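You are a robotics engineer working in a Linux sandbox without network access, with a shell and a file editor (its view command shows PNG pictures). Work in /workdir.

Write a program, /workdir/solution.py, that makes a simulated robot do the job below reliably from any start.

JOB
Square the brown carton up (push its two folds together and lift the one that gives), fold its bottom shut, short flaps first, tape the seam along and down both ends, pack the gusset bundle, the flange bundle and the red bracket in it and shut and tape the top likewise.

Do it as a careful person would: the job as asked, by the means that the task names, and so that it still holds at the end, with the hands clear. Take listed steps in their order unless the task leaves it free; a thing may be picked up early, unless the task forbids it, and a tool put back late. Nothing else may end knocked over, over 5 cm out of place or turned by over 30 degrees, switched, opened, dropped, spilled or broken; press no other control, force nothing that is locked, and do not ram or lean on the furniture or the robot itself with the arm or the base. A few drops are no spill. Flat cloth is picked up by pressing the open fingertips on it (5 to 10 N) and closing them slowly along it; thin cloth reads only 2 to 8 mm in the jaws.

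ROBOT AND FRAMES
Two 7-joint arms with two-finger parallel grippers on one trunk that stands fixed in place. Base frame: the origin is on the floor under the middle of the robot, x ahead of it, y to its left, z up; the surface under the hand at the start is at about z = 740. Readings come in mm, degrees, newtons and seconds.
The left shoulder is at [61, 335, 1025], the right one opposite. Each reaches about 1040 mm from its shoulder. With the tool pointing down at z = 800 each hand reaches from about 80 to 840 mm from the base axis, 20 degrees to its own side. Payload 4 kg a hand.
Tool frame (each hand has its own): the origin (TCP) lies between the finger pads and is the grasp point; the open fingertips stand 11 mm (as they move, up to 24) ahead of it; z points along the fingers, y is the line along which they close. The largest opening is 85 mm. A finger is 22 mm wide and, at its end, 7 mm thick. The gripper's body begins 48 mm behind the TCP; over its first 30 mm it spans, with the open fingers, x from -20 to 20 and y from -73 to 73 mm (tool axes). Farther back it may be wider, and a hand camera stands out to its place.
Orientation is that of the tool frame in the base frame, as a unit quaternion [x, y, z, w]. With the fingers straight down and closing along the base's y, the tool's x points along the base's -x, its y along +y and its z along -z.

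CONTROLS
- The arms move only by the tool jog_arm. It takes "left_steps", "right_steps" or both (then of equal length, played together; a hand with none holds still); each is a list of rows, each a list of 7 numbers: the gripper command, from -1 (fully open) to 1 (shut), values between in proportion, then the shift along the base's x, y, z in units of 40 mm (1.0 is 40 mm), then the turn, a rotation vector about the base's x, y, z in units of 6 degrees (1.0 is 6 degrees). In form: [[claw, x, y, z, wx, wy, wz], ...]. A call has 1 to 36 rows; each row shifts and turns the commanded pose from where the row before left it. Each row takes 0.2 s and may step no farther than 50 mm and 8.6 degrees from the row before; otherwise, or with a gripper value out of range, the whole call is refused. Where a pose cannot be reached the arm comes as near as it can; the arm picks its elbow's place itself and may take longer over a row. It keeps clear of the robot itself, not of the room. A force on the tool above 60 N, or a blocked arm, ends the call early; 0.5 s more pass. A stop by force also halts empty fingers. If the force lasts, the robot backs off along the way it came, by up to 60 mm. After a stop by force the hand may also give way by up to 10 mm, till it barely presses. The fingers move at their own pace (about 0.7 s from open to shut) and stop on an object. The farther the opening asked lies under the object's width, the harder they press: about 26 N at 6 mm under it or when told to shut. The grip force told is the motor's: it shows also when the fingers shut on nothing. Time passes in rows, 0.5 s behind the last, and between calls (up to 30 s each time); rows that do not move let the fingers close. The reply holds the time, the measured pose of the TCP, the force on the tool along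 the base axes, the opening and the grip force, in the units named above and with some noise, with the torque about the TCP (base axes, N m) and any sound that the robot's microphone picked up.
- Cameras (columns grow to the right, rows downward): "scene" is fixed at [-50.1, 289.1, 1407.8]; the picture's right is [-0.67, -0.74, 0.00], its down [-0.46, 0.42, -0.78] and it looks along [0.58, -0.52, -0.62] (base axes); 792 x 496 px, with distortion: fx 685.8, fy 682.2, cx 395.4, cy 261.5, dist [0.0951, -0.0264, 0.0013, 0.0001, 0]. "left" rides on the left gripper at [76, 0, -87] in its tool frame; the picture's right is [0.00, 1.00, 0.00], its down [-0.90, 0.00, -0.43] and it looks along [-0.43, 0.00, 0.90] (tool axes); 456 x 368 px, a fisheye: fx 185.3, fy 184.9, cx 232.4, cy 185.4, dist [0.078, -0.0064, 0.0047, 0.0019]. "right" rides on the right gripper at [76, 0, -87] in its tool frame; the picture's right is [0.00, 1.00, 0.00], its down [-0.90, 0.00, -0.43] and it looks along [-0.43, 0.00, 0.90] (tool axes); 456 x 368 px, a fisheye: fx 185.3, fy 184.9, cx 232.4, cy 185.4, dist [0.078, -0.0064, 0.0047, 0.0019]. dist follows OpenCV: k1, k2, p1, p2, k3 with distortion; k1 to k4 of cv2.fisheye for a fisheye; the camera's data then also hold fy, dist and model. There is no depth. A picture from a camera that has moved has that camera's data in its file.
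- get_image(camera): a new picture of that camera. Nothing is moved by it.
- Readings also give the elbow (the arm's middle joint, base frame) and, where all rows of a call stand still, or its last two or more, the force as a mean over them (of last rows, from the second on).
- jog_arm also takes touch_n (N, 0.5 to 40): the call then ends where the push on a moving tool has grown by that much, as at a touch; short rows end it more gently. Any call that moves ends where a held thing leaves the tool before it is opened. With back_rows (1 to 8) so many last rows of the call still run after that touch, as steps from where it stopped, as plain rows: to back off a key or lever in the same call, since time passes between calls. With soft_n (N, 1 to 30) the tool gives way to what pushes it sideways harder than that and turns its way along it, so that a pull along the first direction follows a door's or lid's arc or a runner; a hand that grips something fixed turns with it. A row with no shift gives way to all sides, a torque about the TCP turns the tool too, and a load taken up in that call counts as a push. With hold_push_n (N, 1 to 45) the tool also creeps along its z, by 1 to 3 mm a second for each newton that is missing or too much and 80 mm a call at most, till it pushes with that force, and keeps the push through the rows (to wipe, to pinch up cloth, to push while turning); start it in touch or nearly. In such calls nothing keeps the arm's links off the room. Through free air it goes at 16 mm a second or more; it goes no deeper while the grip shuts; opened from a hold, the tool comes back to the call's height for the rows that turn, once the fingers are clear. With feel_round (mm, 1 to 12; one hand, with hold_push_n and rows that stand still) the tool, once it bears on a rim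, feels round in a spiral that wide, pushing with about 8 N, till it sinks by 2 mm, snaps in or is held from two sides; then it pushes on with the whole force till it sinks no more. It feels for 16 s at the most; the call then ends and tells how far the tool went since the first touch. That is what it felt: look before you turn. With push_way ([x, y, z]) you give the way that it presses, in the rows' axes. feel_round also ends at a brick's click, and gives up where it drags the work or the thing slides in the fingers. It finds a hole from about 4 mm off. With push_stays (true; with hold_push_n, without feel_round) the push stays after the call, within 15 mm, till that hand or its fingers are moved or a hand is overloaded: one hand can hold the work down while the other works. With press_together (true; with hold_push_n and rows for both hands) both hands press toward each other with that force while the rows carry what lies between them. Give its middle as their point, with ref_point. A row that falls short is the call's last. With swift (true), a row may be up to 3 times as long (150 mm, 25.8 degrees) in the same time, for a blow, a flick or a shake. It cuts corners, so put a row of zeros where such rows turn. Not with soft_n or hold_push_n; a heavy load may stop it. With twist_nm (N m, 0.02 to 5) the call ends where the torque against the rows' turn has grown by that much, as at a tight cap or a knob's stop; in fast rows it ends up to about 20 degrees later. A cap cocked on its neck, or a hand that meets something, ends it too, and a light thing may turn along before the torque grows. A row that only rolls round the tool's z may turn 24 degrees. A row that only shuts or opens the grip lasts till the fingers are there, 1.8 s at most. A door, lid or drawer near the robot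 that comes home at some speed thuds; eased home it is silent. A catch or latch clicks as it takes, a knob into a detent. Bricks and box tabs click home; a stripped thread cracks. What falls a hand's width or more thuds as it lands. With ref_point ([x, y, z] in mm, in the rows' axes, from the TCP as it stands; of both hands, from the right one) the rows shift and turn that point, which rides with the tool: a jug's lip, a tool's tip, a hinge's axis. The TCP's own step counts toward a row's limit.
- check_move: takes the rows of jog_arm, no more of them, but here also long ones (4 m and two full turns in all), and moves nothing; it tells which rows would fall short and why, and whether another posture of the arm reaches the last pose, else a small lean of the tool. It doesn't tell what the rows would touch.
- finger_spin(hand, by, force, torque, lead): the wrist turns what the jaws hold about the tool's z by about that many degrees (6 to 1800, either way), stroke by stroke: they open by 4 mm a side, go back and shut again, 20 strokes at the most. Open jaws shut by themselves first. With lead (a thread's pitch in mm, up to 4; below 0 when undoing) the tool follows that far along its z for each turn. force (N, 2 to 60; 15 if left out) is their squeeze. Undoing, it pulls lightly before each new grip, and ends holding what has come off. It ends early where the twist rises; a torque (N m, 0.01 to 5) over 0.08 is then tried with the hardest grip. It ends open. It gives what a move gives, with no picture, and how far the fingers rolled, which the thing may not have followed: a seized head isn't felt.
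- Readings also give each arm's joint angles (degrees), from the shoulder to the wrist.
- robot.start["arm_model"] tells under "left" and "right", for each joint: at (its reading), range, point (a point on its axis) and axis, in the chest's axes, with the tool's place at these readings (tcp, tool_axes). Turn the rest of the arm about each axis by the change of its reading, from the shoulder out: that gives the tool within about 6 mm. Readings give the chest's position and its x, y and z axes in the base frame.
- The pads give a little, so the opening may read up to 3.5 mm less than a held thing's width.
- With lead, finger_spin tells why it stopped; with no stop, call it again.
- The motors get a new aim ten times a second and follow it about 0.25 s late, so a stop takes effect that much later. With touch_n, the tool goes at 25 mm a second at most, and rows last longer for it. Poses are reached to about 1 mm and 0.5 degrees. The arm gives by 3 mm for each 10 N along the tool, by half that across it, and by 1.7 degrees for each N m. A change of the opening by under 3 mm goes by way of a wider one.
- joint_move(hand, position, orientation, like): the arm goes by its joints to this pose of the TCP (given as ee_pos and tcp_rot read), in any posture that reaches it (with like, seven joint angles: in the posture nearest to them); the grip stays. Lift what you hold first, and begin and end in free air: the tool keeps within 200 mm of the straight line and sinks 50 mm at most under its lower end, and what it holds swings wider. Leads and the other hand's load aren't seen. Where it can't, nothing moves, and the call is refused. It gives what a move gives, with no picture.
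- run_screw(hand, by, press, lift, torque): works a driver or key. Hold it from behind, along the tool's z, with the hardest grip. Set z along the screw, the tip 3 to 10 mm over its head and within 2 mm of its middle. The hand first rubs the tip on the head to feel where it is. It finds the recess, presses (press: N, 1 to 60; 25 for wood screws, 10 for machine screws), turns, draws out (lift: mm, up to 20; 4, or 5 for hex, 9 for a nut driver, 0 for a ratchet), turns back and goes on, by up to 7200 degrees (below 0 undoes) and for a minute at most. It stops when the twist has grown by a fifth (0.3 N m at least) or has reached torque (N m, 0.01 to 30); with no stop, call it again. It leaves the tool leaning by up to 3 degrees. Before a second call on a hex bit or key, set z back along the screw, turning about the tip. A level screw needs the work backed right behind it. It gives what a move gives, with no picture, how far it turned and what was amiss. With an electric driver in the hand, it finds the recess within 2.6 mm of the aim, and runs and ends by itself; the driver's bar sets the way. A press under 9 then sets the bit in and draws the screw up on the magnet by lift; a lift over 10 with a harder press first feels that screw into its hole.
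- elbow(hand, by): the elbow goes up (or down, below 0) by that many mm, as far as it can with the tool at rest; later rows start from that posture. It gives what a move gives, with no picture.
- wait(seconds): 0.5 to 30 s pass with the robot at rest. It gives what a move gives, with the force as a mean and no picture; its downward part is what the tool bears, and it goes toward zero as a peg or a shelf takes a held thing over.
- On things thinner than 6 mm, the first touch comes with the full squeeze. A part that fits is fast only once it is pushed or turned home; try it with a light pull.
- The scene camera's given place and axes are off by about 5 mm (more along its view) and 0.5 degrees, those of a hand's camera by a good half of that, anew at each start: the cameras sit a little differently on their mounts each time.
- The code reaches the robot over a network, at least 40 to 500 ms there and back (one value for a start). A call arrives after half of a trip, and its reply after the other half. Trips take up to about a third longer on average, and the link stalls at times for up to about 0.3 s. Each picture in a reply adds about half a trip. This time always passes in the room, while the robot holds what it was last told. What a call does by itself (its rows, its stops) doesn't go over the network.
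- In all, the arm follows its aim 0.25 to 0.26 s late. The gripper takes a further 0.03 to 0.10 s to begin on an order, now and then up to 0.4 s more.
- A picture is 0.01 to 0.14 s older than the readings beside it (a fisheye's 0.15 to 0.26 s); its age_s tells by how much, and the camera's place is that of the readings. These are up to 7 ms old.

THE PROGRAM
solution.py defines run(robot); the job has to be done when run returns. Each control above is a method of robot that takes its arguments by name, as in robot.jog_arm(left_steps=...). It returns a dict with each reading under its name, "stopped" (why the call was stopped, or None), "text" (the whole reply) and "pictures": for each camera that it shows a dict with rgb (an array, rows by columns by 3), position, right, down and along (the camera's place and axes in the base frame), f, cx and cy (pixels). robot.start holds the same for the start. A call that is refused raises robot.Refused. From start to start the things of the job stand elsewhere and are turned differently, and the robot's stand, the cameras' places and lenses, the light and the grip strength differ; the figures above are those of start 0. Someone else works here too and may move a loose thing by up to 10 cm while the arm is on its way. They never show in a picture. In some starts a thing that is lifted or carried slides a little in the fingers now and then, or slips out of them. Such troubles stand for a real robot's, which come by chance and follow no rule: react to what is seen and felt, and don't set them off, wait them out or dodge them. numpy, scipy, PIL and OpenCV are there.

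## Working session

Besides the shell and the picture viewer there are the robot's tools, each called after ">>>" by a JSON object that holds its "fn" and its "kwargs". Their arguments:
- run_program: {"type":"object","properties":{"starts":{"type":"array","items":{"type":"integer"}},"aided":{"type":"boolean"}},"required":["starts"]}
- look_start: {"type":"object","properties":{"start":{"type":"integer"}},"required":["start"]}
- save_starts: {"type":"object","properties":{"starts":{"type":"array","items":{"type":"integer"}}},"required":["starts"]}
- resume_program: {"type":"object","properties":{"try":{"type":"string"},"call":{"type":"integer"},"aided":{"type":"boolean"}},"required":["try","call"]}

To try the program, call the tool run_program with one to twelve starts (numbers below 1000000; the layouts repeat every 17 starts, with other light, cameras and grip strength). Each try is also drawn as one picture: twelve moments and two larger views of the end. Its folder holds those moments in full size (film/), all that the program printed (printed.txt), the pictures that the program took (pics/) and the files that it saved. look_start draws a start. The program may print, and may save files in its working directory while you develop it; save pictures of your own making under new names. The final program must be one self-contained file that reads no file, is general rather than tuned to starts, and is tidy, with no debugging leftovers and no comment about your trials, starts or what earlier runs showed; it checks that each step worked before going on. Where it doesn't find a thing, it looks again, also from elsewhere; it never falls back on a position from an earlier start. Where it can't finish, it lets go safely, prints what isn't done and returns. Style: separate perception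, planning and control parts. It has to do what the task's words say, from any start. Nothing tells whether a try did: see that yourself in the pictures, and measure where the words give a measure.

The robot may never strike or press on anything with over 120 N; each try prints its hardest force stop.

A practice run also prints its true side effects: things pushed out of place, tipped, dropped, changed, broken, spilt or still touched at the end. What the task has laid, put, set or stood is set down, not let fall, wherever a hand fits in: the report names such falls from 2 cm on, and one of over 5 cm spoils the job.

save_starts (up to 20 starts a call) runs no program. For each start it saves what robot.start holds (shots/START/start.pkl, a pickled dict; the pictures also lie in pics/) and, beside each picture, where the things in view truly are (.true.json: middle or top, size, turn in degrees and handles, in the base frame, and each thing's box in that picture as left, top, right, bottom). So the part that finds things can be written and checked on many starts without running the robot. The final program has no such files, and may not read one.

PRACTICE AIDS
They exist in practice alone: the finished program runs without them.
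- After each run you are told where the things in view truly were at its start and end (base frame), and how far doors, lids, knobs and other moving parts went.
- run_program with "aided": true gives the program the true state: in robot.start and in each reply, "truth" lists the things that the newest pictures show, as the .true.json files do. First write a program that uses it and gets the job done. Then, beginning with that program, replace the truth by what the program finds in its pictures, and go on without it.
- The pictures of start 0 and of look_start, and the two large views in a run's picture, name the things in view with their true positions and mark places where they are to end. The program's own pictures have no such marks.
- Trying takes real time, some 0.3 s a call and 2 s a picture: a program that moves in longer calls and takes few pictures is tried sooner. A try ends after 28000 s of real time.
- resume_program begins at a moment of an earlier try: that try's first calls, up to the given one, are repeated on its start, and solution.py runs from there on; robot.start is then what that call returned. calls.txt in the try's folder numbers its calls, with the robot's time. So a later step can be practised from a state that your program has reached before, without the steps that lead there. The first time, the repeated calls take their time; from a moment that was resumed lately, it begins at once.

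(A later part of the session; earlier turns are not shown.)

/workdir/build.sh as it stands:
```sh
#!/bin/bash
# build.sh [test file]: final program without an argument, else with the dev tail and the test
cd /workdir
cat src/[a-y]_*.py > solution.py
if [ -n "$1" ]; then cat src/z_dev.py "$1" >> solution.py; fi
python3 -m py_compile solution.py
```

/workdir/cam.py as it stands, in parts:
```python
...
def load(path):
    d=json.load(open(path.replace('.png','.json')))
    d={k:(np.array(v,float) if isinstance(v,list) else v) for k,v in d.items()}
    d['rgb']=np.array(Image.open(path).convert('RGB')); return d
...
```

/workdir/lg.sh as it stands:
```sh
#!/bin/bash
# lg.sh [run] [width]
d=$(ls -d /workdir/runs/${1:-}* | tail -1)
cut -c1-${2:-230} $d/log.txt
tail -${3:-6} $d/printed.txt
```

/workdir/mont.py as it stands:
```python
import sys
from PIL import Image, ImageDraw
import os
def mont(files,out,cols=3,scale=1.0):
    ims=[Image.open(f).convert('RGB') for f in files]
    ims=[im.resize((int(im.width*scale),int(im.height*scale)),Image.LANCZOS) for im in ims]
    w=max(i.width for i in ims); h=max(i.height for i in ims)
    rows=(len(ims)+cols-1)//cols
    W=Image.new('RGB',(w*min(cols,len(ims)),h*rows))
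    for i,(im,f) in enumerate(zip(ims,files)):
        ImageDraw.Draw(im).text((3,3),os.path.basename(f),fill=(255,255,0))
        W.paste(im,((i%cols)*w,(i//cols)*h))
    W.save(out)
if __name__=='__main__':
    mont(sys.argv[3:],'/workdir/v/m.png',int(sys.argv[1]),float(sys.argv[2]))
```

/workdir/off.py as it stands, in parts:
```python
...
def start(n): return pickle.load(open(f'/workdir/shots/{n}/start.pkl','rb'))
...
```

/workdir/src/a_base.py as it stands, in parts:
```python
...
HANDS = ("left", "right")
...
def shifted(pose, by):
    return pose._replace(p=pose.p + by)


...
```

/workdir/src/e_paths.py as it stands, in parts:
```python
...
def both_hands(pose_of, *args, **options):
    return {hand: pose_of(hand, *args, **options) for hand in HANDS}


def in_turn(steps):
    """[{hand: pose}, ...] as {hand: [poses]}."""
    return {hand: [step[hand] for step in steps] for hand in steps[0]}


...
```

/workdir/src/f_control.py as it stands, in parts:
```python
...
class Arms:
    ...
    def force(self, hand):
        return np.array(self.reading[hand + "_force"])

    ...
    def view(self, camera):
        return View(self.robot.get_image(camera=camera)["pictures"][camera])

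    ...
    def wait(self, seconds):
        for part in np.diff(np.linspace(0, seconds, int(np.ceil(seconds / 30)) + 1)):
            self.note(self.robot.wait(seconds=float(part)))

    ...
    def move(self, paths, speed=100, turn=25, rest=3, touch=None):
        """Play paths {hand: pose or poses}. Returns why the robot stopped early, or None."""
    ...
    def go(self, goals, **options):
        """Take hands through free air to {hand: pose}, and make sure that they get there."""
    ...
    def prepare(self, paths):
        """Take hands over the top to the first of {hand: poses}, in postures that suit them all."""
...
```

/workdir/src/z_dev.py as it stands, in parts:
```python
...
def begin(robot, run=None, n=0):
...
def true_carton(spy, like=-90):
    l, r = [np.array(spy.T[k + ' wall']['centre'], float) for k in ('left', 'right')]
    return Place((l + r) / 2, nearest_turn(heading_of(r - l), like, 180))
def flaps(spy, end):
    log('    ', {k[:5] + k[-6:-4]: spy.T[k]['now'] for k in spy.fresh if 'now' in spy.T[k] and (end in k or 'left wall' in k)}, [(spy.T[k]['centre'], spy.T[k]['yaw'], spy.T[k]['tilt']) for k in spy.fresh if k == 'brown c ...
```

```bash
cd /workdir; for n in 037 038 039; do echo "=== $n"; sed -n '/^def run/,$p' runs/${n}_*/solution.py | cut -c1-260; done; grep -E "roller|SOUND|beta" runs/039_*/log.txt | cut -c1-150 | head -60
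```

```text
=== 037
def run(robot):
    c=setup(robot); c.restore(36,120); G=grasp_truth(c)
    o,s=standing(c); s=heading(-148); n=np.cross(Z,s); B=np.array([s,n,Z])
    P=lambda a,z:o+s*a+Z*z
    def rep(): log('      roller',B@(roller(c,G)-o),'F',B@(c.force('right')+Z*4.3),'L',B@c.force('left'),c.joints('right')[5])
    def gun(a,z,al=89,**kw):
        c.go(right=gun_pose(P(a,z),al,s,G),**dict(dict(speed=30,turn=15,hold=3,tag=f'{a} {z} {al}'),**kw)); rep()
    def by(a,z,push,way,al=None,speed=30,hold=2):
        p,R=c.cmd['right']; d=s*a+Z*z
        c.go(right=(p+d,R),speed=speed,hold=hold,hold_push_n=push,push_way=[float(v) for v in way],tag=f'by {a} {z} {push}'); rep()
    gun(-132,0); gun(-128,0)
    by(0,0,5.2,s,hold=15); c.wait(1); rep()
    by(0,20,5.2,s); c.pic('right')
    by(0,22,5.2,s); c.pic('right'); c.wait(1); rep(); grasp_truth(c)
=== 038
def run(robot):
    c=setup(robot); c.restore(37,129); G=grasp_truth(c)
    o=np.array([411.5,-215.5,864]); s=heading(-148); t=Tp(c,G,o,s)
    # stand back at the commanded pose
    p,R=c.cmd['right']; log(t.B@(p+R@G[1].T@(ROLLER-G[0])-o))
    t.gun((-117,46,89)); t.gun((-115,54,89)); t.gun((-111,60,89)); t.gun((-100,58,89)); t.gun((-45,57,89)); c.pic('right')
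    p,R,g=hold_pose(o,s,70,0,30,85); n=t.B[1]
    c.go(left=[(p,R,g),(p-n*130+Z*30,R,g)],speed=100,hold=2); t.rep(); c.pic('scene'); flaps(c)
    t.gun((-40,57,89)); t.gun((20,57,75),speed=60); t.gun((60,56,55),speed=60); t.gun((95,55,36),speed=60); c.pic('scene'); c.pic('left'); c.pic('right')
    p,R,g=hold_pose(o,s,0,0,30,85)
    c.to(left=(p,R,g)); c.go(left=hold_pose(o,s,0,0,-12,85),speed=50,hold=3); t.rep(); flaps(c)
=== 039
def run(robot):
    c=setup(robot); c.restore(38,146); G=grasp_truth(c)
    o=np.array([412,-215.,864]); s=heading(-148); t=Tp(c,G,o,s)
    c.go(left=hold_pose(o,s,0,0,-20,85),speed=50,hold=2)
    t.gun((105,57,30)); t.gun((113,55,28)); t.gun((117,50,26)); t.gun((118,42,25)); t.gun((118,20,25)); t.gun((118,-5,25)); c.pic('scene')
    for al in (35,42,47,52,57,62):
        t.gun((118,-5,al)); c.pic('scene'); c.pic('right')
beta 47.5 grip at [-55.7 -18.4   2.6]
      roller [106.2   0.1  60.8] F [-1.1 -0.   9.1] L [ 1.6 -1.1 16.3] [126.7 101.6]
      roller [118.7  -0.3  54.9] F [ 2.6 -0.2  7.8] L [ 1.  -0.3 16.9] [126.6 100.9]
      roller [125.3  -0.1  43.8] F [ 0.6 -0.5  0.7] L [ 1.7 -0.  16.5] [126.7  98.9]
      SOUND ['heard: rip'] {'heard': 'rip'}
      roller [125.3  -0.2  39.4] F [2.5 1.  3.1] L [ 0.9 -1.6 16.6] [127.2  97.5]
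      roller [124.7  -0.4  15. ] F [-1.2  0.  -0.1] L [-1.3 -0.1 16.4] [128.3  93. ]
      roller [124.6  -0.   -9.3] F [ 0.2 -0.2 -0.2] L [-1.7 -0.6 16.7] [129.   88.7]
      roller [124.6  -0.4  -9.1] F [ 0.8 -0.6 -0.6] L [-1.1 -0.5 17.4] [129.1  91.2]
      roller [126.4   0.3  -8.4] F [-0.1  0.3  0.1] L [-0.8 -0.9 16.8] [127.8  92.7]
      roller [126.2   0.6  -7.8] F [-0.6 -0.2 -0.3] L [-0.8 -1.3 16.8] [126.2  93.5]
      roller [126.2   0.4  -8.2] F [-0.2  0.1  0.2] L [-1.4 -1.1 16.8] [124.2  93.9]
      SOUND ['heard: snap'] {'heard': 'snap'}
      roller [128.9  -0.1  -7.5] F [3.3 0.2 3. ] L [-2.2 -0.7 16. ] [121.8  94.2]
      roller [134.6  -0.1  -6.2] F [ 8.8 -0.7  7.7] L [-2.3 -0.6 17. ] [118.4  94.6]
```

```bash
cd /workdir; grep -E "roller|SOUND|beta" runs/041_*/log.txt | cut -c1-130 | head -12; echo; grep -E "roller|SOUND|beta" runs/042_*/log.txt | cut -c1-130; cat runs/042_*/calls.txt | sed -n '105,160p' | cut -c1-70 | head -5; python3 mont.py 4 0.5 shots/{1,2,3,4,5,6,7,8,9,11,12,13,14,15,16,10}/pics/000_scene.png
```

```text
beta 47.5 grip at [-55.2 -18.    2.5]
      roller [128.5   0.5  39.5] F [0.  0.2 0.3] L [ 1.  -1.1 17. ] [127.  96.]
      roller [125.8   1.1  36.5] F [2.8 0.3 0.1] L [ 0.3 -0.6 16.3] [127.3  95.6]
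      SOUND ['heard: rip'] {'heard': 'rip'}
      roller [125.7   0.6  36.3] F [5.3 0.6 1.4] L [ 0.7 -1.1 17. ] [127.3  95.7]
      roller [125.6   0.7  36.3] F [4.5 0.1 0.8] L [ 1.6 -0.1 16.5] [127.3  95.7]
      SOUND ['heard: rip'] {'heard': 'rip'}
      roller [125.3   0.3  26.7] F [ 6.4 -0.3  0.2] L [ 0.7 -0.2 16.6] [127.7  93.9]
      roller [125.6   1.2  11.6] F [5.3 0.5 0.5] L [ 1.2 -0.3 16.5] [128.   91.3]
      SOUND ['heard: rip'] {'heard': 'rip'}
      roller [125.3   1.1  -3.5] F [ 4.6 -0.5  0.2] L [ 0.1 -0.8 17.4] [128.3  88.7]
      roller [125.4   1.1 -18.9] F [ 5.8 -0.2  1.2] L [ 0.8 -0.5 16.2] [128.5  86.1]

beta 47.4 grip at [-56.2 -17.2   2.6]
      SOUND ['heard: rip'] {'heard': 'rip'}
      roller [124.8   1.5  -7.9] F [ 5.1 -0.8  1.2] L [ 0.7 -0.9 17. ] [128.3  88.2]
      roller [125.7   0.3  -8.4] F [ 3.5  0.3 -0.6] L [ 1.2 -1.  16.4] [128.9  91.7]
beta 47.1 grip at [-55.8 -17.1   2.4]
      roller [125.9   0.3  -8.8] F [ 3.1 -0.1 -0.8] L [ 0.8 -0.3 17. ] [127.8  92.8]
beta 47.2 grip at [-56.  -16.5   2.7]
      roller [126.2  -0.2  -8.9] F [ 5.   0.1 -0.6] L [ 1.1 -0.9 16.7] [127.   93.2]
beta 47.5 grip at [-55.8 -17.    2.2]
      roller [125.8  -0.1  -8. ] F [ 4.5  0.2 -0.3] L [ 0.5 -0.5 16.2] [126.   93.6]
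beta 47.2 grip at [-55.7 -17.1   2.7]
      SOUND ['heard: snap'] {'heard': 'snap'}
      roller [126.6  -0.2  -7.2] F [6.8 0.2 1.4] L [ 0.5 -0.3 15.6] [124.6  94.1]
beta 46.7 grip at [-56.4 -16.8   2.1]
      roller [145.6  -0.1  -5.1] F [ 0.2 -0.2 -0.2] L [ 1.5 -0.7 16.7] [124.9  95.5]
      roller [161.4  -0.2  -1.7] F [0.3 0.4 0. ] L [ 1.  -1.1 15.9] [126.6  93.9]
      roller [159.7  -1.5 -31.7] F [ 0.2 -0.8 -0.9] L [ 1.  -1.4 17. ] [125.4  86.8]
beta 47.3 grip at [-55.9 -16.6   2.2]
105 251.1 s jog_arm
106 252.7 s jog_arm
107 254.3 s jog_arm
108 256.1 s jog_arm
109 256.2 s get_image
```

View /workdir/v/m.png

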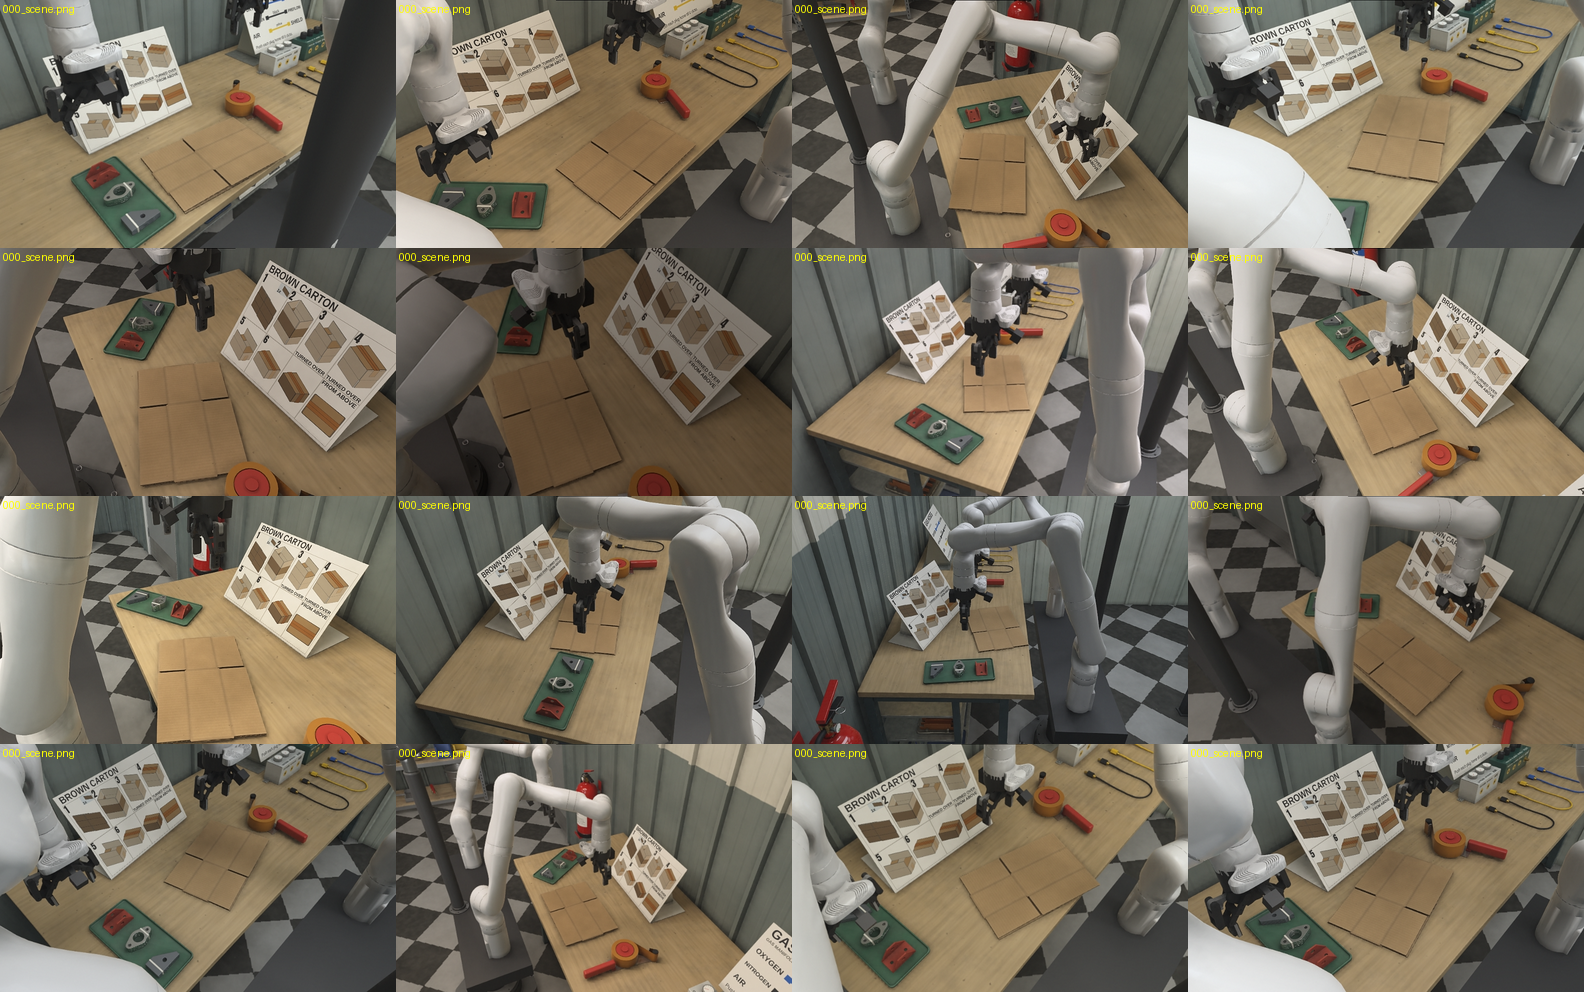

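```bash
cd /workdir; grep -E "^\[|left wall" runs/015_*/log.txt | sed -E "s/ e=\[[^]]*\] er=[0-9.]+//g; s/ M=\[[^]]*\]//g; s/ op=[0-9.]+ gf=[0-9.]+//g; s/'(front|back|left|right) (top|bottom) flap': -?[0-9.]+,? ?//g" | cut -c1-190 | head -34; for n in 017 018 021; do echo == $n; grep -E "left wall'|'left t" runs/${n}_*/log.txt | sed -E "s/'(front|back|left|right) (top|bottom) flap': -?[0-9.]+,? ?//g" | cut -c1-170 | sed -n '1p;3p;6p;$p'; done
python3 - <<'EOF'
import json,glob,pickle
import numpy as np
np.set_printoptions(precision=0,suppress=True)
for n in range(17):
    T={}
    for f in glob.glob(f'/workdir/shots/{n}/pics/*.true.json'):
        d=json.load(open(f)); d=d if isinstance(d,list) else d.get('things',d)
        for t in d: T[t['name']]=t
    s=pickle.load(open(f'/workdir/shots/{n}/start.pkl','rb'))
    f=lambda k:(f"{T[k]['centre'][0]:.0f},{T[k]['centre'][1]:.0f},{T[k]['centre'][2]:.0f}/{T[k]['yaw']:.0f}" if k in T else '-')
    print(n,*[f(k) for k in ('brown carton','red tape gun','green goods tray','gusset bundle','flange bundle','red bracket','carton leaflet')],np.array(s['left_ee_pos']),np.array(s['right_ee_pos']))
print({k:T[k].get('size') for k in T if 'flap' not in k and 'wall' not in k})
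EOF
```

```text
[1] jmove  t=15.5 left e=[ 0.4 -0.1  0.5] like=[  41.9   28.8    5.1   94.2   -2.9   57.2 -139.8] q=[  43.    28.9    6.8   93.9   -3.9   57.5 -138.9] 
[2] jmove  t=27.6 right e=[-0.3  0.5 -0.1] like=[-12.8  30.5 -11.4  94.1   6.9  56.1 -77. ] q=[-11.5  30.3  -9.3  94.2   5.4  56.1 -75.5] 
[3]  t=29.6 | l p=[425.2  31.8 787.8] F=[ 0.2 -1.   0.3] | r p=[ 525.1 -365.6  789. ] F=[-0.6  0.2 -0.5]  
[4]  t=31.2 | l p=[426.8  30.8 765.1] F=[-0.1  0.3  0.4] | r p=[ 524.3 -364.6  764. ] F=[ 0.  -0.2  0.5]  
[5] press t=33.4 | l p=[429.2  21.  764.3] F=[-7.7 22.8  9.3] | r p=[ 522.7 -358.2  766.2] F=[  4.4 -19.7   1. ]  
     {'left wall': 2.8, 'back wall': 177.3, } {'centre': [458.0, -96.0, 742.0], 'yaw': -76.0, 'tilt': 0}
[6] lift t=36.0 | l p=[428.9  22.2 764.1] F=[-4.4  9.1  2. ] | r p=[ 521.1 -350.4  809.7] F=[ 2.1 -9.9  0.8]  
     {'left wall': 19.8, 'back wall': 160.2, } {'centre': [458.0, -96.0, 742.0], 'yaw': -76.0, 'tilt': 0}
[7] a=30 t=37.6 | l p=[427.9  26.5 764.2] F=[-1.   6.1 -0.1] | r p=[ 518.  -340.6  835.3] F=[ 1.2 -6.   0.1]  
     {'left wall': 24.4, 'back wall': 155.6, } {'centre': [457.0, -93.0, 747.0], 'yaw': -76.0, 'tilt': 2}
[8] a=45 t=39.4 | l p=[427.7  26.9 765.3] F=[-1.3  3.1 -0.9] | r p=[ 512.  -311.8  868. ] F=[ 0.1 -3.5  1. ]  
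     {'left wall': 46.1, 'back wall': 133.9, } {'centre': [458.0, -95.0, 744.0], 'yaw': -76.0, 'tilt': 1}
[9] a=60 t=41.2 | l p=[427.5  28.9 765.7] F=[-1.3  2.8 -1.7] | r p=[ 504.6 -278.5  892.9] F=[ 0.3 -3.2  2.3]  
     {'left wall': 61.7, 'back wall': 118.3, } {'centre': [459.0, -94.0, 745.0], 'yaw': -76.0, 'tilt': 1}
[10] a=75 t=43.0 | l p=[427.4  29.4 766.9] F=[-1.4  3.1 -0.6] | r p=[ 493.1 -241.6  908.9] F=[ 0.3 -2.7  4.5]  
     {'left wall': 78.5, 'back wall': 101.5, } {'centre': [458.0, -96.0, 746.0], 'yaw': -77.0, 'tilt': 2}
[11] a=90 t=44.9 | l p=[426.2  31.3 766.7] F=[-0.3  0.2 -1.3] | r p=[ 483.6 -202.3  911.9] F=[ 0.  -1.2  2.3]  
     {'left wall': 95.1, 'back wall': 84.9, } {'centre': [458.0, -97.0, 748.0], 'yaw': -76.0, 'tilt': 3}
[12] a=100 t=46.5 | l p=[426.8  32.4 766.5] F=[ 0.5  0.1 -1. ] | r p=[ 477.9 -175.9  909.4] F=[ 0.9 -0.5  1. ]  
     {'left wall': 105.3, 'back wall': 74.7, } {'centre': [458.0, -97.0, 748.0], 'yaw': -76.0, 'tilt': 3}
[13] a=115 t=48.2 | l p=[425.4  34.6 766.9] F=[-1.4  3.8 -1.2] | r p=[ 468.9 -141.2  897.3] F=[ 0.6 -4.3  1.7]  
     {'left wall': 128.6, 'back wall': 51.4, } {'centre': [464.0, -120.0, 754.0], 'yaw': -76.0, 'tilt': 6}
[14] a=130 t=50.0 | l p=[425.1  36.7 763.2] F=[-0.8  6.5 -6.8] | r p=[ 462.3 -109.7  886.5] F=[ 1.3 -9.3 22.2]  
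     {'left wall': 135.0, 'back wall': 45.0, } {'centre': [464.0, -114.0, 753.0], 'yaw': -76.0, 'tilt': 6}
[15]  t=52.8 | r p=[ 462.6 -118.5  923.6] F=[0.4 0.1 0.2]  
     {'back wall': 98.4, 'left wall': 81.6, } {'centre': [464.0, -115.0, 742.0], 'yaw': -76.0, 'tilt': 0}
[16]  t=54.2 | l p=[417.2  63.7 863.2] F=[ 0.4 -1.   0. ] | r p=[ 459.4 -104.4  975.2] F=[0.8 0.3 0.3]  
     {'back wall': 98.7, 'left wall': 81.3, } {'centre': [464.0, -115.0, 742.0], 'yaw': -76.0, 'tilt': 0}
== 017
     {'left wall': 80.3, 'back wall': 99.7, } {'centre': [464.0, -114.0, 742.0], 'yaw': -76.0, 'tilt': 0}
     {'left wall': 70.0, 'back wall': 110.0, } {'centre': [462.0, -102.0, 775.0], 'yaw': -76.0, 'tilt': 1}
     {'left wall': 88.5, 'right wall': 88.5, 'back wall': 91.5, } {'centre': [393.0, -140.0, 861.0], 'yaw': -89.0, 'tilt': 59}
     {'left wall': 88.1, 'right wall': 88.1, 'back wall': 91.9, } {'centre': [380.0, -138.0, 864.0], 'yaw': -89.0, 'tilt': 90}
== 018
     {'left t': 12.2, 'rightt': 12.7, 'left l': 87.8, 'back t': 0.0, 'frontt': 0.1} [([381.0, -138.0, 864.0], -90.0, 90)]
     {'left t': 47.6, 'rightt': 47.5, 'left l': 87.8, 'back t': 0.0, 'frontt': 0.1} [([381.0, -138.0, 864.0], -90.0, 90)]
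     {'left t': 108.4, 'rightt': 107.5, 'left l': 87.9, 'back t': 0.0, 'frontt': 0.1} [([380.0, -138.0, 864.0], -90.0, 90)]
     {'rightt': 73.6, 'left t': 75.2, 'back t': 0.0, 'frontt': 0.1, 'left l': 87.4} [([380.0, -138.0, 864.0], -90.0, 90)]
== 021
     {'frontt': 3.2, 'back t': 3.1, 'left t': 101.4, 'rightt': 101.5, 'left l': 87.4} [([381.0, -137.0, 864.0], -91.0, 90)]
     {'frontt': 26.4, 'back t': 25.4, 'left t': 96.1, 'rightt': 95.9, 'left l': 87.4} [([380.0, -138.0, 864.0], -91.0, 90)]
     {'back t': 68.3, 'frontt': 67.9, 'left t': 95.8, 'rightt': 95.9, 'left l': 87.4} [([380.0, -138.0, 864.0], -91.0, 90)]
     {'back t': 53.4, 'frontt': 53.3, 'left t': 95.7, 'rightt': 95.9, 'left l': 90.6} [([380.0, -141.0, 864.0], -92.0, 90)]
0 462,-197,742/-69 - 588,76,745/-97 494,88,754/-97 588,76,757/-97 682,63,763/-97 795,-274,873/-86 [ 538.   75. 1054.] [ 474. -266. 1047.]
1 365,-205,742/-97 452,-542,769/-12 406,8,745/-89 311,7,754/-89 406,8,757/-89 501,9,763/-89 - [ 374.   37. 1021.] [ 428. -456. 1084.]
2 411,-141,742/-89 526,-538,769/-27 563,174,745/133 633,238,754/133 563,174,757/133 493,109,763/133 - [502. 209. 979.] [ 482. -251. 1059.]
3 - 470,-516,769/-5 490,102,745/91 585,104,754/91 490,102,757/91 395,100,763/91 699,-200,873/-88 [ 450.   96. 1051.] [ 579. -390.  983.]
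4 424,-170,742/-66 476,-529,769/-8 464,171,745/-60 382,123,754/-60 464,171,757/-60 547,218,763/-60 800,-234,873/-96 [ 509.  191. 1016.] [ 464. -284. 1025.]
5 - - 491,158,745/137 555,228,754/137 491,158,757/137 427,88,763/137 - [ 431.  161. 1062.] [ 490. -236. 1066.]
6 - - 485,102,745/147 538,181,754/147 485,102,757/147 433,22,763/147 - [ 450.   96. 1080.] [ 463. -285. 1032.]
7 493,-79,742/-66 - 599,189,745/-106 508,214,754/-106 599,189,757/-106 691,163,763/-106 - [ 416.  196. 1080.] [ 431. -160. 1053.]
8 - 498,-612,769/10 521,125,745/-172 507,219,754/-172 521,125,757/-172 534,31,763/-172 - [ 539.   66. 1082.] [ 486. -396. 1016.]
9 - - 424,215,745/-141 365,288,754/-141 424,215,757/-141 484,141,763/-141 - [ 435.  150. 1065.] [ 441. -131. 1079.]
10 458,-94,742/-76 450,-487,769/13 567,133,745/86 661,126,754/86 567,133,757/86 472,140,763/86 754,-243,873/-85 [491. 232. 990.] [ 484. -246. 1010.]
11 533,-166,742/-83 469,-629,769/17 541,117,745/-3 536,22,754/-3 541,117,757/-3 545,212,763/-3 805,-285,873/-101 [ 444.  118. 1077.] [ 563. -277.  974.]
12 366,-110,742/-75 484,-625,769/1 534,156,745/96 629,166,754/96 534,156,757/96 440,145,763/96 733,-210,873/-110 [ 489.  238. 1062.] [ 488. -239.  984.]
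13 414,-178,742/-90 482,-628,769/21 461,115,745/-138 397,185,754/-138 461,115,757/-138 526,45,763/-138 - [ 446.  112. 1079.] [ 496. -384. 1026.]
14 488,-124,742/-75 482,-471,769/-6 465,207,745/-87 370,203,754/-87 465,207,757/-87 560,212,763/-87 836,-70,873/-83 [562. 277. 974.] [ 518. -164. 1018.]
15 440,-180,742/-90 480,-595,769/0 485,114,745/-56 406,61,754/-56 485,114,757/-56 564,167,763/-56 - [ 448.  106. 1060.] [ 506. -370. 1019.]
16 396,-166,742/-109 482,-547,769/-14 585,192,745/90 680,192,754/90 585,192,757/90 490,192,763/90 732,-151,873/-95 [ 493.  228. 1014.] [ 494. -227.  981.]
{'brown carton': [220.0, 96.0, 4.0], 'gusset bundle': [80.0, 50.0, 18.0], 'brown carton inside': [208.0, 138.0], 'flange bundle': [86.0, 48.0, 24.0], 'red bracket': [80.0, 48.0, 36.0], 'green goods tray': [140.0, 300.0, 11.0], 'carton leaflet': [420.0, 193.0, 265.0], 'red tape gun': [307.0, 125.0, 58.0]}
```

```bash
cd /workdir; cat > t.py <<'EOF'
def run(robot):
    spy,arms=begin(robot,50,290); c=true_carton(spy); L='left'
    arms.move({h:shifted(arms.aim[h],Z*110) for h in HANDS},speed=150)
    G=lambda a,**k: both_hands(on_long_flap,c,a,**k)
    angs=(0,15,25,35,45,60,75,90,96)
    arms.prepare(in_turn([{h:shifted(p,Z*90) for h,p in G(0,off=22).items()},G(0,off=22)]+[G(a) for a in angs]))
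    arms.go(G(0,off=18))
    for a in angs[1:]:
        arms.move(G(a),speed=60); flaps(spy,'top')
        if max(np.linalg.norm(arms.force(h)) for h in HANDS)>30: break
    arms.view('scene'); flaps(spy,'top')
    arms.wait(20)
    arms.move(in_turn([G(a) for a in (80,60,45)]),speed=60)
    arms.move({h:shifted(arms.aim[h],Z*110) for h in HANDS},speed=150); arms.view('left'); flaps(spy,'top')
EOF
./build.sh t.py
```

```text
(no output)
```

>>> {"fn": "resume_program", "kwargs": {"try": "050_start10", "call": 290, "aided": true}}

```text
start 10: the program ran to its end; ended at 725 s after 18 calls; force stops 0; side effects: none; picture: runs/052_start10/film.png
truly, at the start (base frame, mm): brown carton middle [458.0, -94.0, 742.0], turned -76.0 degrees; gusset bundle middle [661.0, 126.0, 754.0], turned 86.0 degrees; brown carton inside top [417.0, -104.0, 818.0], turned -76.0 degrees; flange bundle middle [567.0, 133.0, 757.0], turned 86.0 degrees; red bracket middle [472.0, 140.0, 763.0], turned 86.0 degrees; brown carton back wall middle [494.0, -240.0, 751.0], turned to 178.0 degrees (shut 90.0, open 0.0); brown carton back bottom flap middle [410.0, -260.0, 751.0], turned to 0.0 degrees (shut 90.0, open 0.0); green goods tray middle [567.0, 133.0, 745.0], turned 86.0 degrees; brown carton back top flap middle [577.0, -219.0, 751.0], turned to 0.0 degrees (shut 90.0, open 0.0); brown carton front bottom flap middle [374.0, -115.0, 742.0], turned to 0.0 degrees (shut 90.0, open 0.0); carton leaflet middle [754.0, -243.0, 873.0], turned -85.0 degrees; brown carton left wall middle [449.0, -60.0, 748.0], turned to 2.0 degrees (shut 90.0, open 0.0); brown carton front top flap middle [542.0, -74.0, 742.0], turned to 0.0 degrees (shut 90.0, open 0.0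); brown carton left bottom flap middle [369.0, -80.0, 748.0], turned to 0.0 degrees (shut 90.0, open 0.0); red tape gun middle [450.0, -487.0, 769.0], turned 13.0 degrees; brown carton left top flap middle [530.0, -40.0, 748.0], turned to 0.0 degrees (shut 90.0, open 0.0)
truly, at the end (base frame, mm): brown carton middle [521.0, -160.0, 790.0], turned -91.0 degrees; gusset bundle middle [446.0, -220.0, 756.0], turned -2.0 degrees; flange bundle middle [425.0, -98.0, 759.0], turned -1.0 degrees; red bracket middle [423.0, -160.0, 761.0], turned 0.0 degrees; brown carton front top flap middle [490.0, -160.0, 861.0], turned to 53.2 degrees (shut 90.0, open 0.0); brown carton back top flap middle [398.0, -158.0, 861.0], turned to 53.1 degrees (shut 90.0, open 0.0); brown carton left top flap middle [445.0, -85.0, 836.0], turned to 87.2 degrees (shut 90.0, open 0.0); brown carton right top flap middle [443.0, -233.0, 836.0], turned to 87.2 degrees (shut 90.0, open 0.0); brown carton back wall middle [367.0, -158.0, 790.0], turned to 90.1 degrees (shut 90.0, open 0.0); brown carton left wall middle [445.0, -47.0, 790.0], turned to 89.9 degrees (shut 90.0, open 0.0); brown carton right wall middle [442.0, -271.0, 790.0], turned to 89.9 degrees (shut 90.0, open 0.0); brown carton front bottom flap middle [483.0, -159.0, 742.0], turned to 90.0 degrees (shut 90.0, open 0.0); brown carton back bottom flap middle [405.0, -158.0, 742.0], turned to 90.0 degrees (shut 90.0, open 0.0); brown carton left bottom flap middle [445.0, -85.0, 745.0], turned to 89.7 degrees (shut 90.0, open 0.0); brown carton right bottom flap middle [443.0, -233.0, 745.0], turned to 89.7 degrees (shut 90.0, open 0.0); carton leaflet middle [754.0, -243.0, 873.0], turned -85.0 degrees
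truly, parts that move: brown carton back wall turns from 90 (shut) to 0 (open) degrees: 178 at the start, 90 to 178 on the way, 90.1 at the end; brown carton back bottom flap turns from 90 (shut) to 0 (open) degrees: 0 at the start, 0 to 90 on the way, 90 at the end; brown carton back top flap turns from 90 (shut) to 0 (open) degrees: 0 at the start, 0 to 90.3 on the way, 53.1 at the end; brown carton front bottom flap turns from 90 (shut) to 0 (open) degrees: 0 at the start, 0 to 90.2 on the way, 90 at the end; brown carton left wall turns from 90 (shut) to 0 (open) degrees: 2 at the start, 2 to 90 on the way, 89.9 at the end; brown carton front top flap turns from 90 (shut) to 0 (open) degrees: 0 at the start, -1.5 to 90.3 on the way, 53.2 at the end; brown carton left bottom flap turns from 90 (shut) to 0 (open) degrees: 0 at the start, 0 to 89.9 on the way, 89.7 at the end; brown carton left top flap turns from 90 (shut) to 0 (open) degrees: 0 at the start, 0 to 136.7 on the way, 87.2 at the end
```

```bash
cd /workdir; ./lg.sh 052 200 | sed -E 's/ q\[[^]]*\]//g' | tail -26 | cut -c1-130
```

```text
[293] run 684s | l [336 -148 1050] F[-0.3 0.8 -0.1] g0/19 | r [554 -172 1049] F[-0.4 -0.5 -0.1] g0/26 
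[294] run 686s | l [336 -148 1010] F[0. 0.2 -0.1] g0/19 | r [552 -171 1009] F[0.3 0. -0.1] g0/26 
[295] run 687s | l [340 -148 920] F[-0.3 0.3 -0.6] g0/20 | r [549 -170 919] F[-0.2 0.5 0.5] g0/27 
[296] run 689s | l [369 -149 918] F[-4.9 -0.6 1.4] g0/19 | r [519 -170 919] F[5. 1.6 -0.7] g0/27 
     {'back p ': 13.1, 'frontp ': 13.2, 'left p ': 82.8, 'rightp ': 84.1, 'left t ': 90.0} [([521.0, -160.0, 790.0], -91.0, 90)]
[297] run 691s | l [377 -149 916] F[-5.4 0.5 1.1] g0/19 | r [510 -170 916] F[6. 1. -0.6] g0/26 
     {'back p ': 20.7, 'frontp ': 21.1, 'rightp ': 84.1, 'left p ': 82.8, 'left t ': 90.0} [([521.0, -160.0, 790.0], -91.0, 90)]
[298] run 692s | l [384 -149 913] F[-7.8 0.7 5.8] g0/19 | r [503 -170 913] F[7.6 1.6 3. ] g0/27 
     {'back p ': 26.8, 'frontp ': 27.6, 'rightp ': 84.1, 'left p ': 83.6, 'left t ': 90.0} [([521.0, -160.0, 790.0], -91.0, 90)]
[299] run 693s | l [395 -149 906] F[-4.9 0.1 2.8] g0/19 | r [492 -169 906] F[5.1 1.4 2.3] g0/27 
     {'back p ': 38.8, 'frontp ': 38.5, 'rightp ': 85.8, 'left p ': 85.8, 'left t ': 90.0} [([521.0, -160.0, 790.0], -91.0, 90)]
[300] run 695s | l [406 -149 896] F[-3.4 0.8 4.5] g0/19 | r [482 -169 896] F[2.6 -0.2 6.3] g0/27 
     {'back p ': 53.1, 'frontp ': 52.8, 'rightp ': 87.2, 'left p ': 87.2, 'left t ': 90.0} [([521.0, -160.0, 790.0], -91.0, 90)]
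[301] run 697s | l [414 -149 882] F[-1.5 -0.9 4.9] g0/20 | r [474 -169 882] F[1.3 0.5 6. ] g0/26 
     {'back p ': 70.2, 'frontp ': 70.6, 'rightp ': 88.5, 'left p ': 88.4, 'left t ': 90.0} [([521.0, -160.0, 790.0], -91.0, 90)]
[302] run 698s | l [417 -150 867] F[-2.6 -0.1 3.8] g0/25 | r [472 -169 867] F[0.3 0.5 4.7] g0/24 
     {'frontp ': 87.2, 'back p ': 86.2, 'rightp ': 89.5, 'left p ': 89.5, 'left t ': 90.0} [([521.0, -160.0, 790.0], -91.0, 90)]
[303] run 700s | l [418 -149 864] F[-2.5 0.6 8.7] g0/25 | r [471 -169 864] F[-0.9 -0.5 11.3] g0/26 
     {'frontp ': 90.3, 'back p ': 90.3, 'rightp ': 90.1, 'left p ': 90.1, 'left t ': 90.0} [([521.0, -160.0, 790.0], -91.0, 90)]
[304] pic scene
     {'frontp ': 90.3, 'back p ': 90.3, 'rightp ': 90.1, 'left p ': 90.1, 'left t ': 90.0} [([521.0, -160.0, 790.0], -91.0, 90)]
[305] run wait 720s | l [418 -149 864] F[-2.2 1. 8.3] g0/25 | r [471 -169 864] F[-0.6 -1.6 12.7] g0/25 
[306] run 723s | l [399 -148 905] F[-0.3 -0.1 -0.8] g0/19 | r [489 -169 906] F[0.4 0.6 0.5] g0/26 
[307] run 725s | l [401 -148 1015] F[-0.1 -1. 0.7] g0/19 | r [490 -169 1014] F[-0.1 0.1 -0.9] g0/26 
[308] pic left
     {'frontp ': 53.2, 'back p ': 53.1, 'left p ': 87.2, 'rightp ': 87.2, 'left t ': 89.9} [([521.0, -160.0, 790.0], -91.0, 90)]
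```

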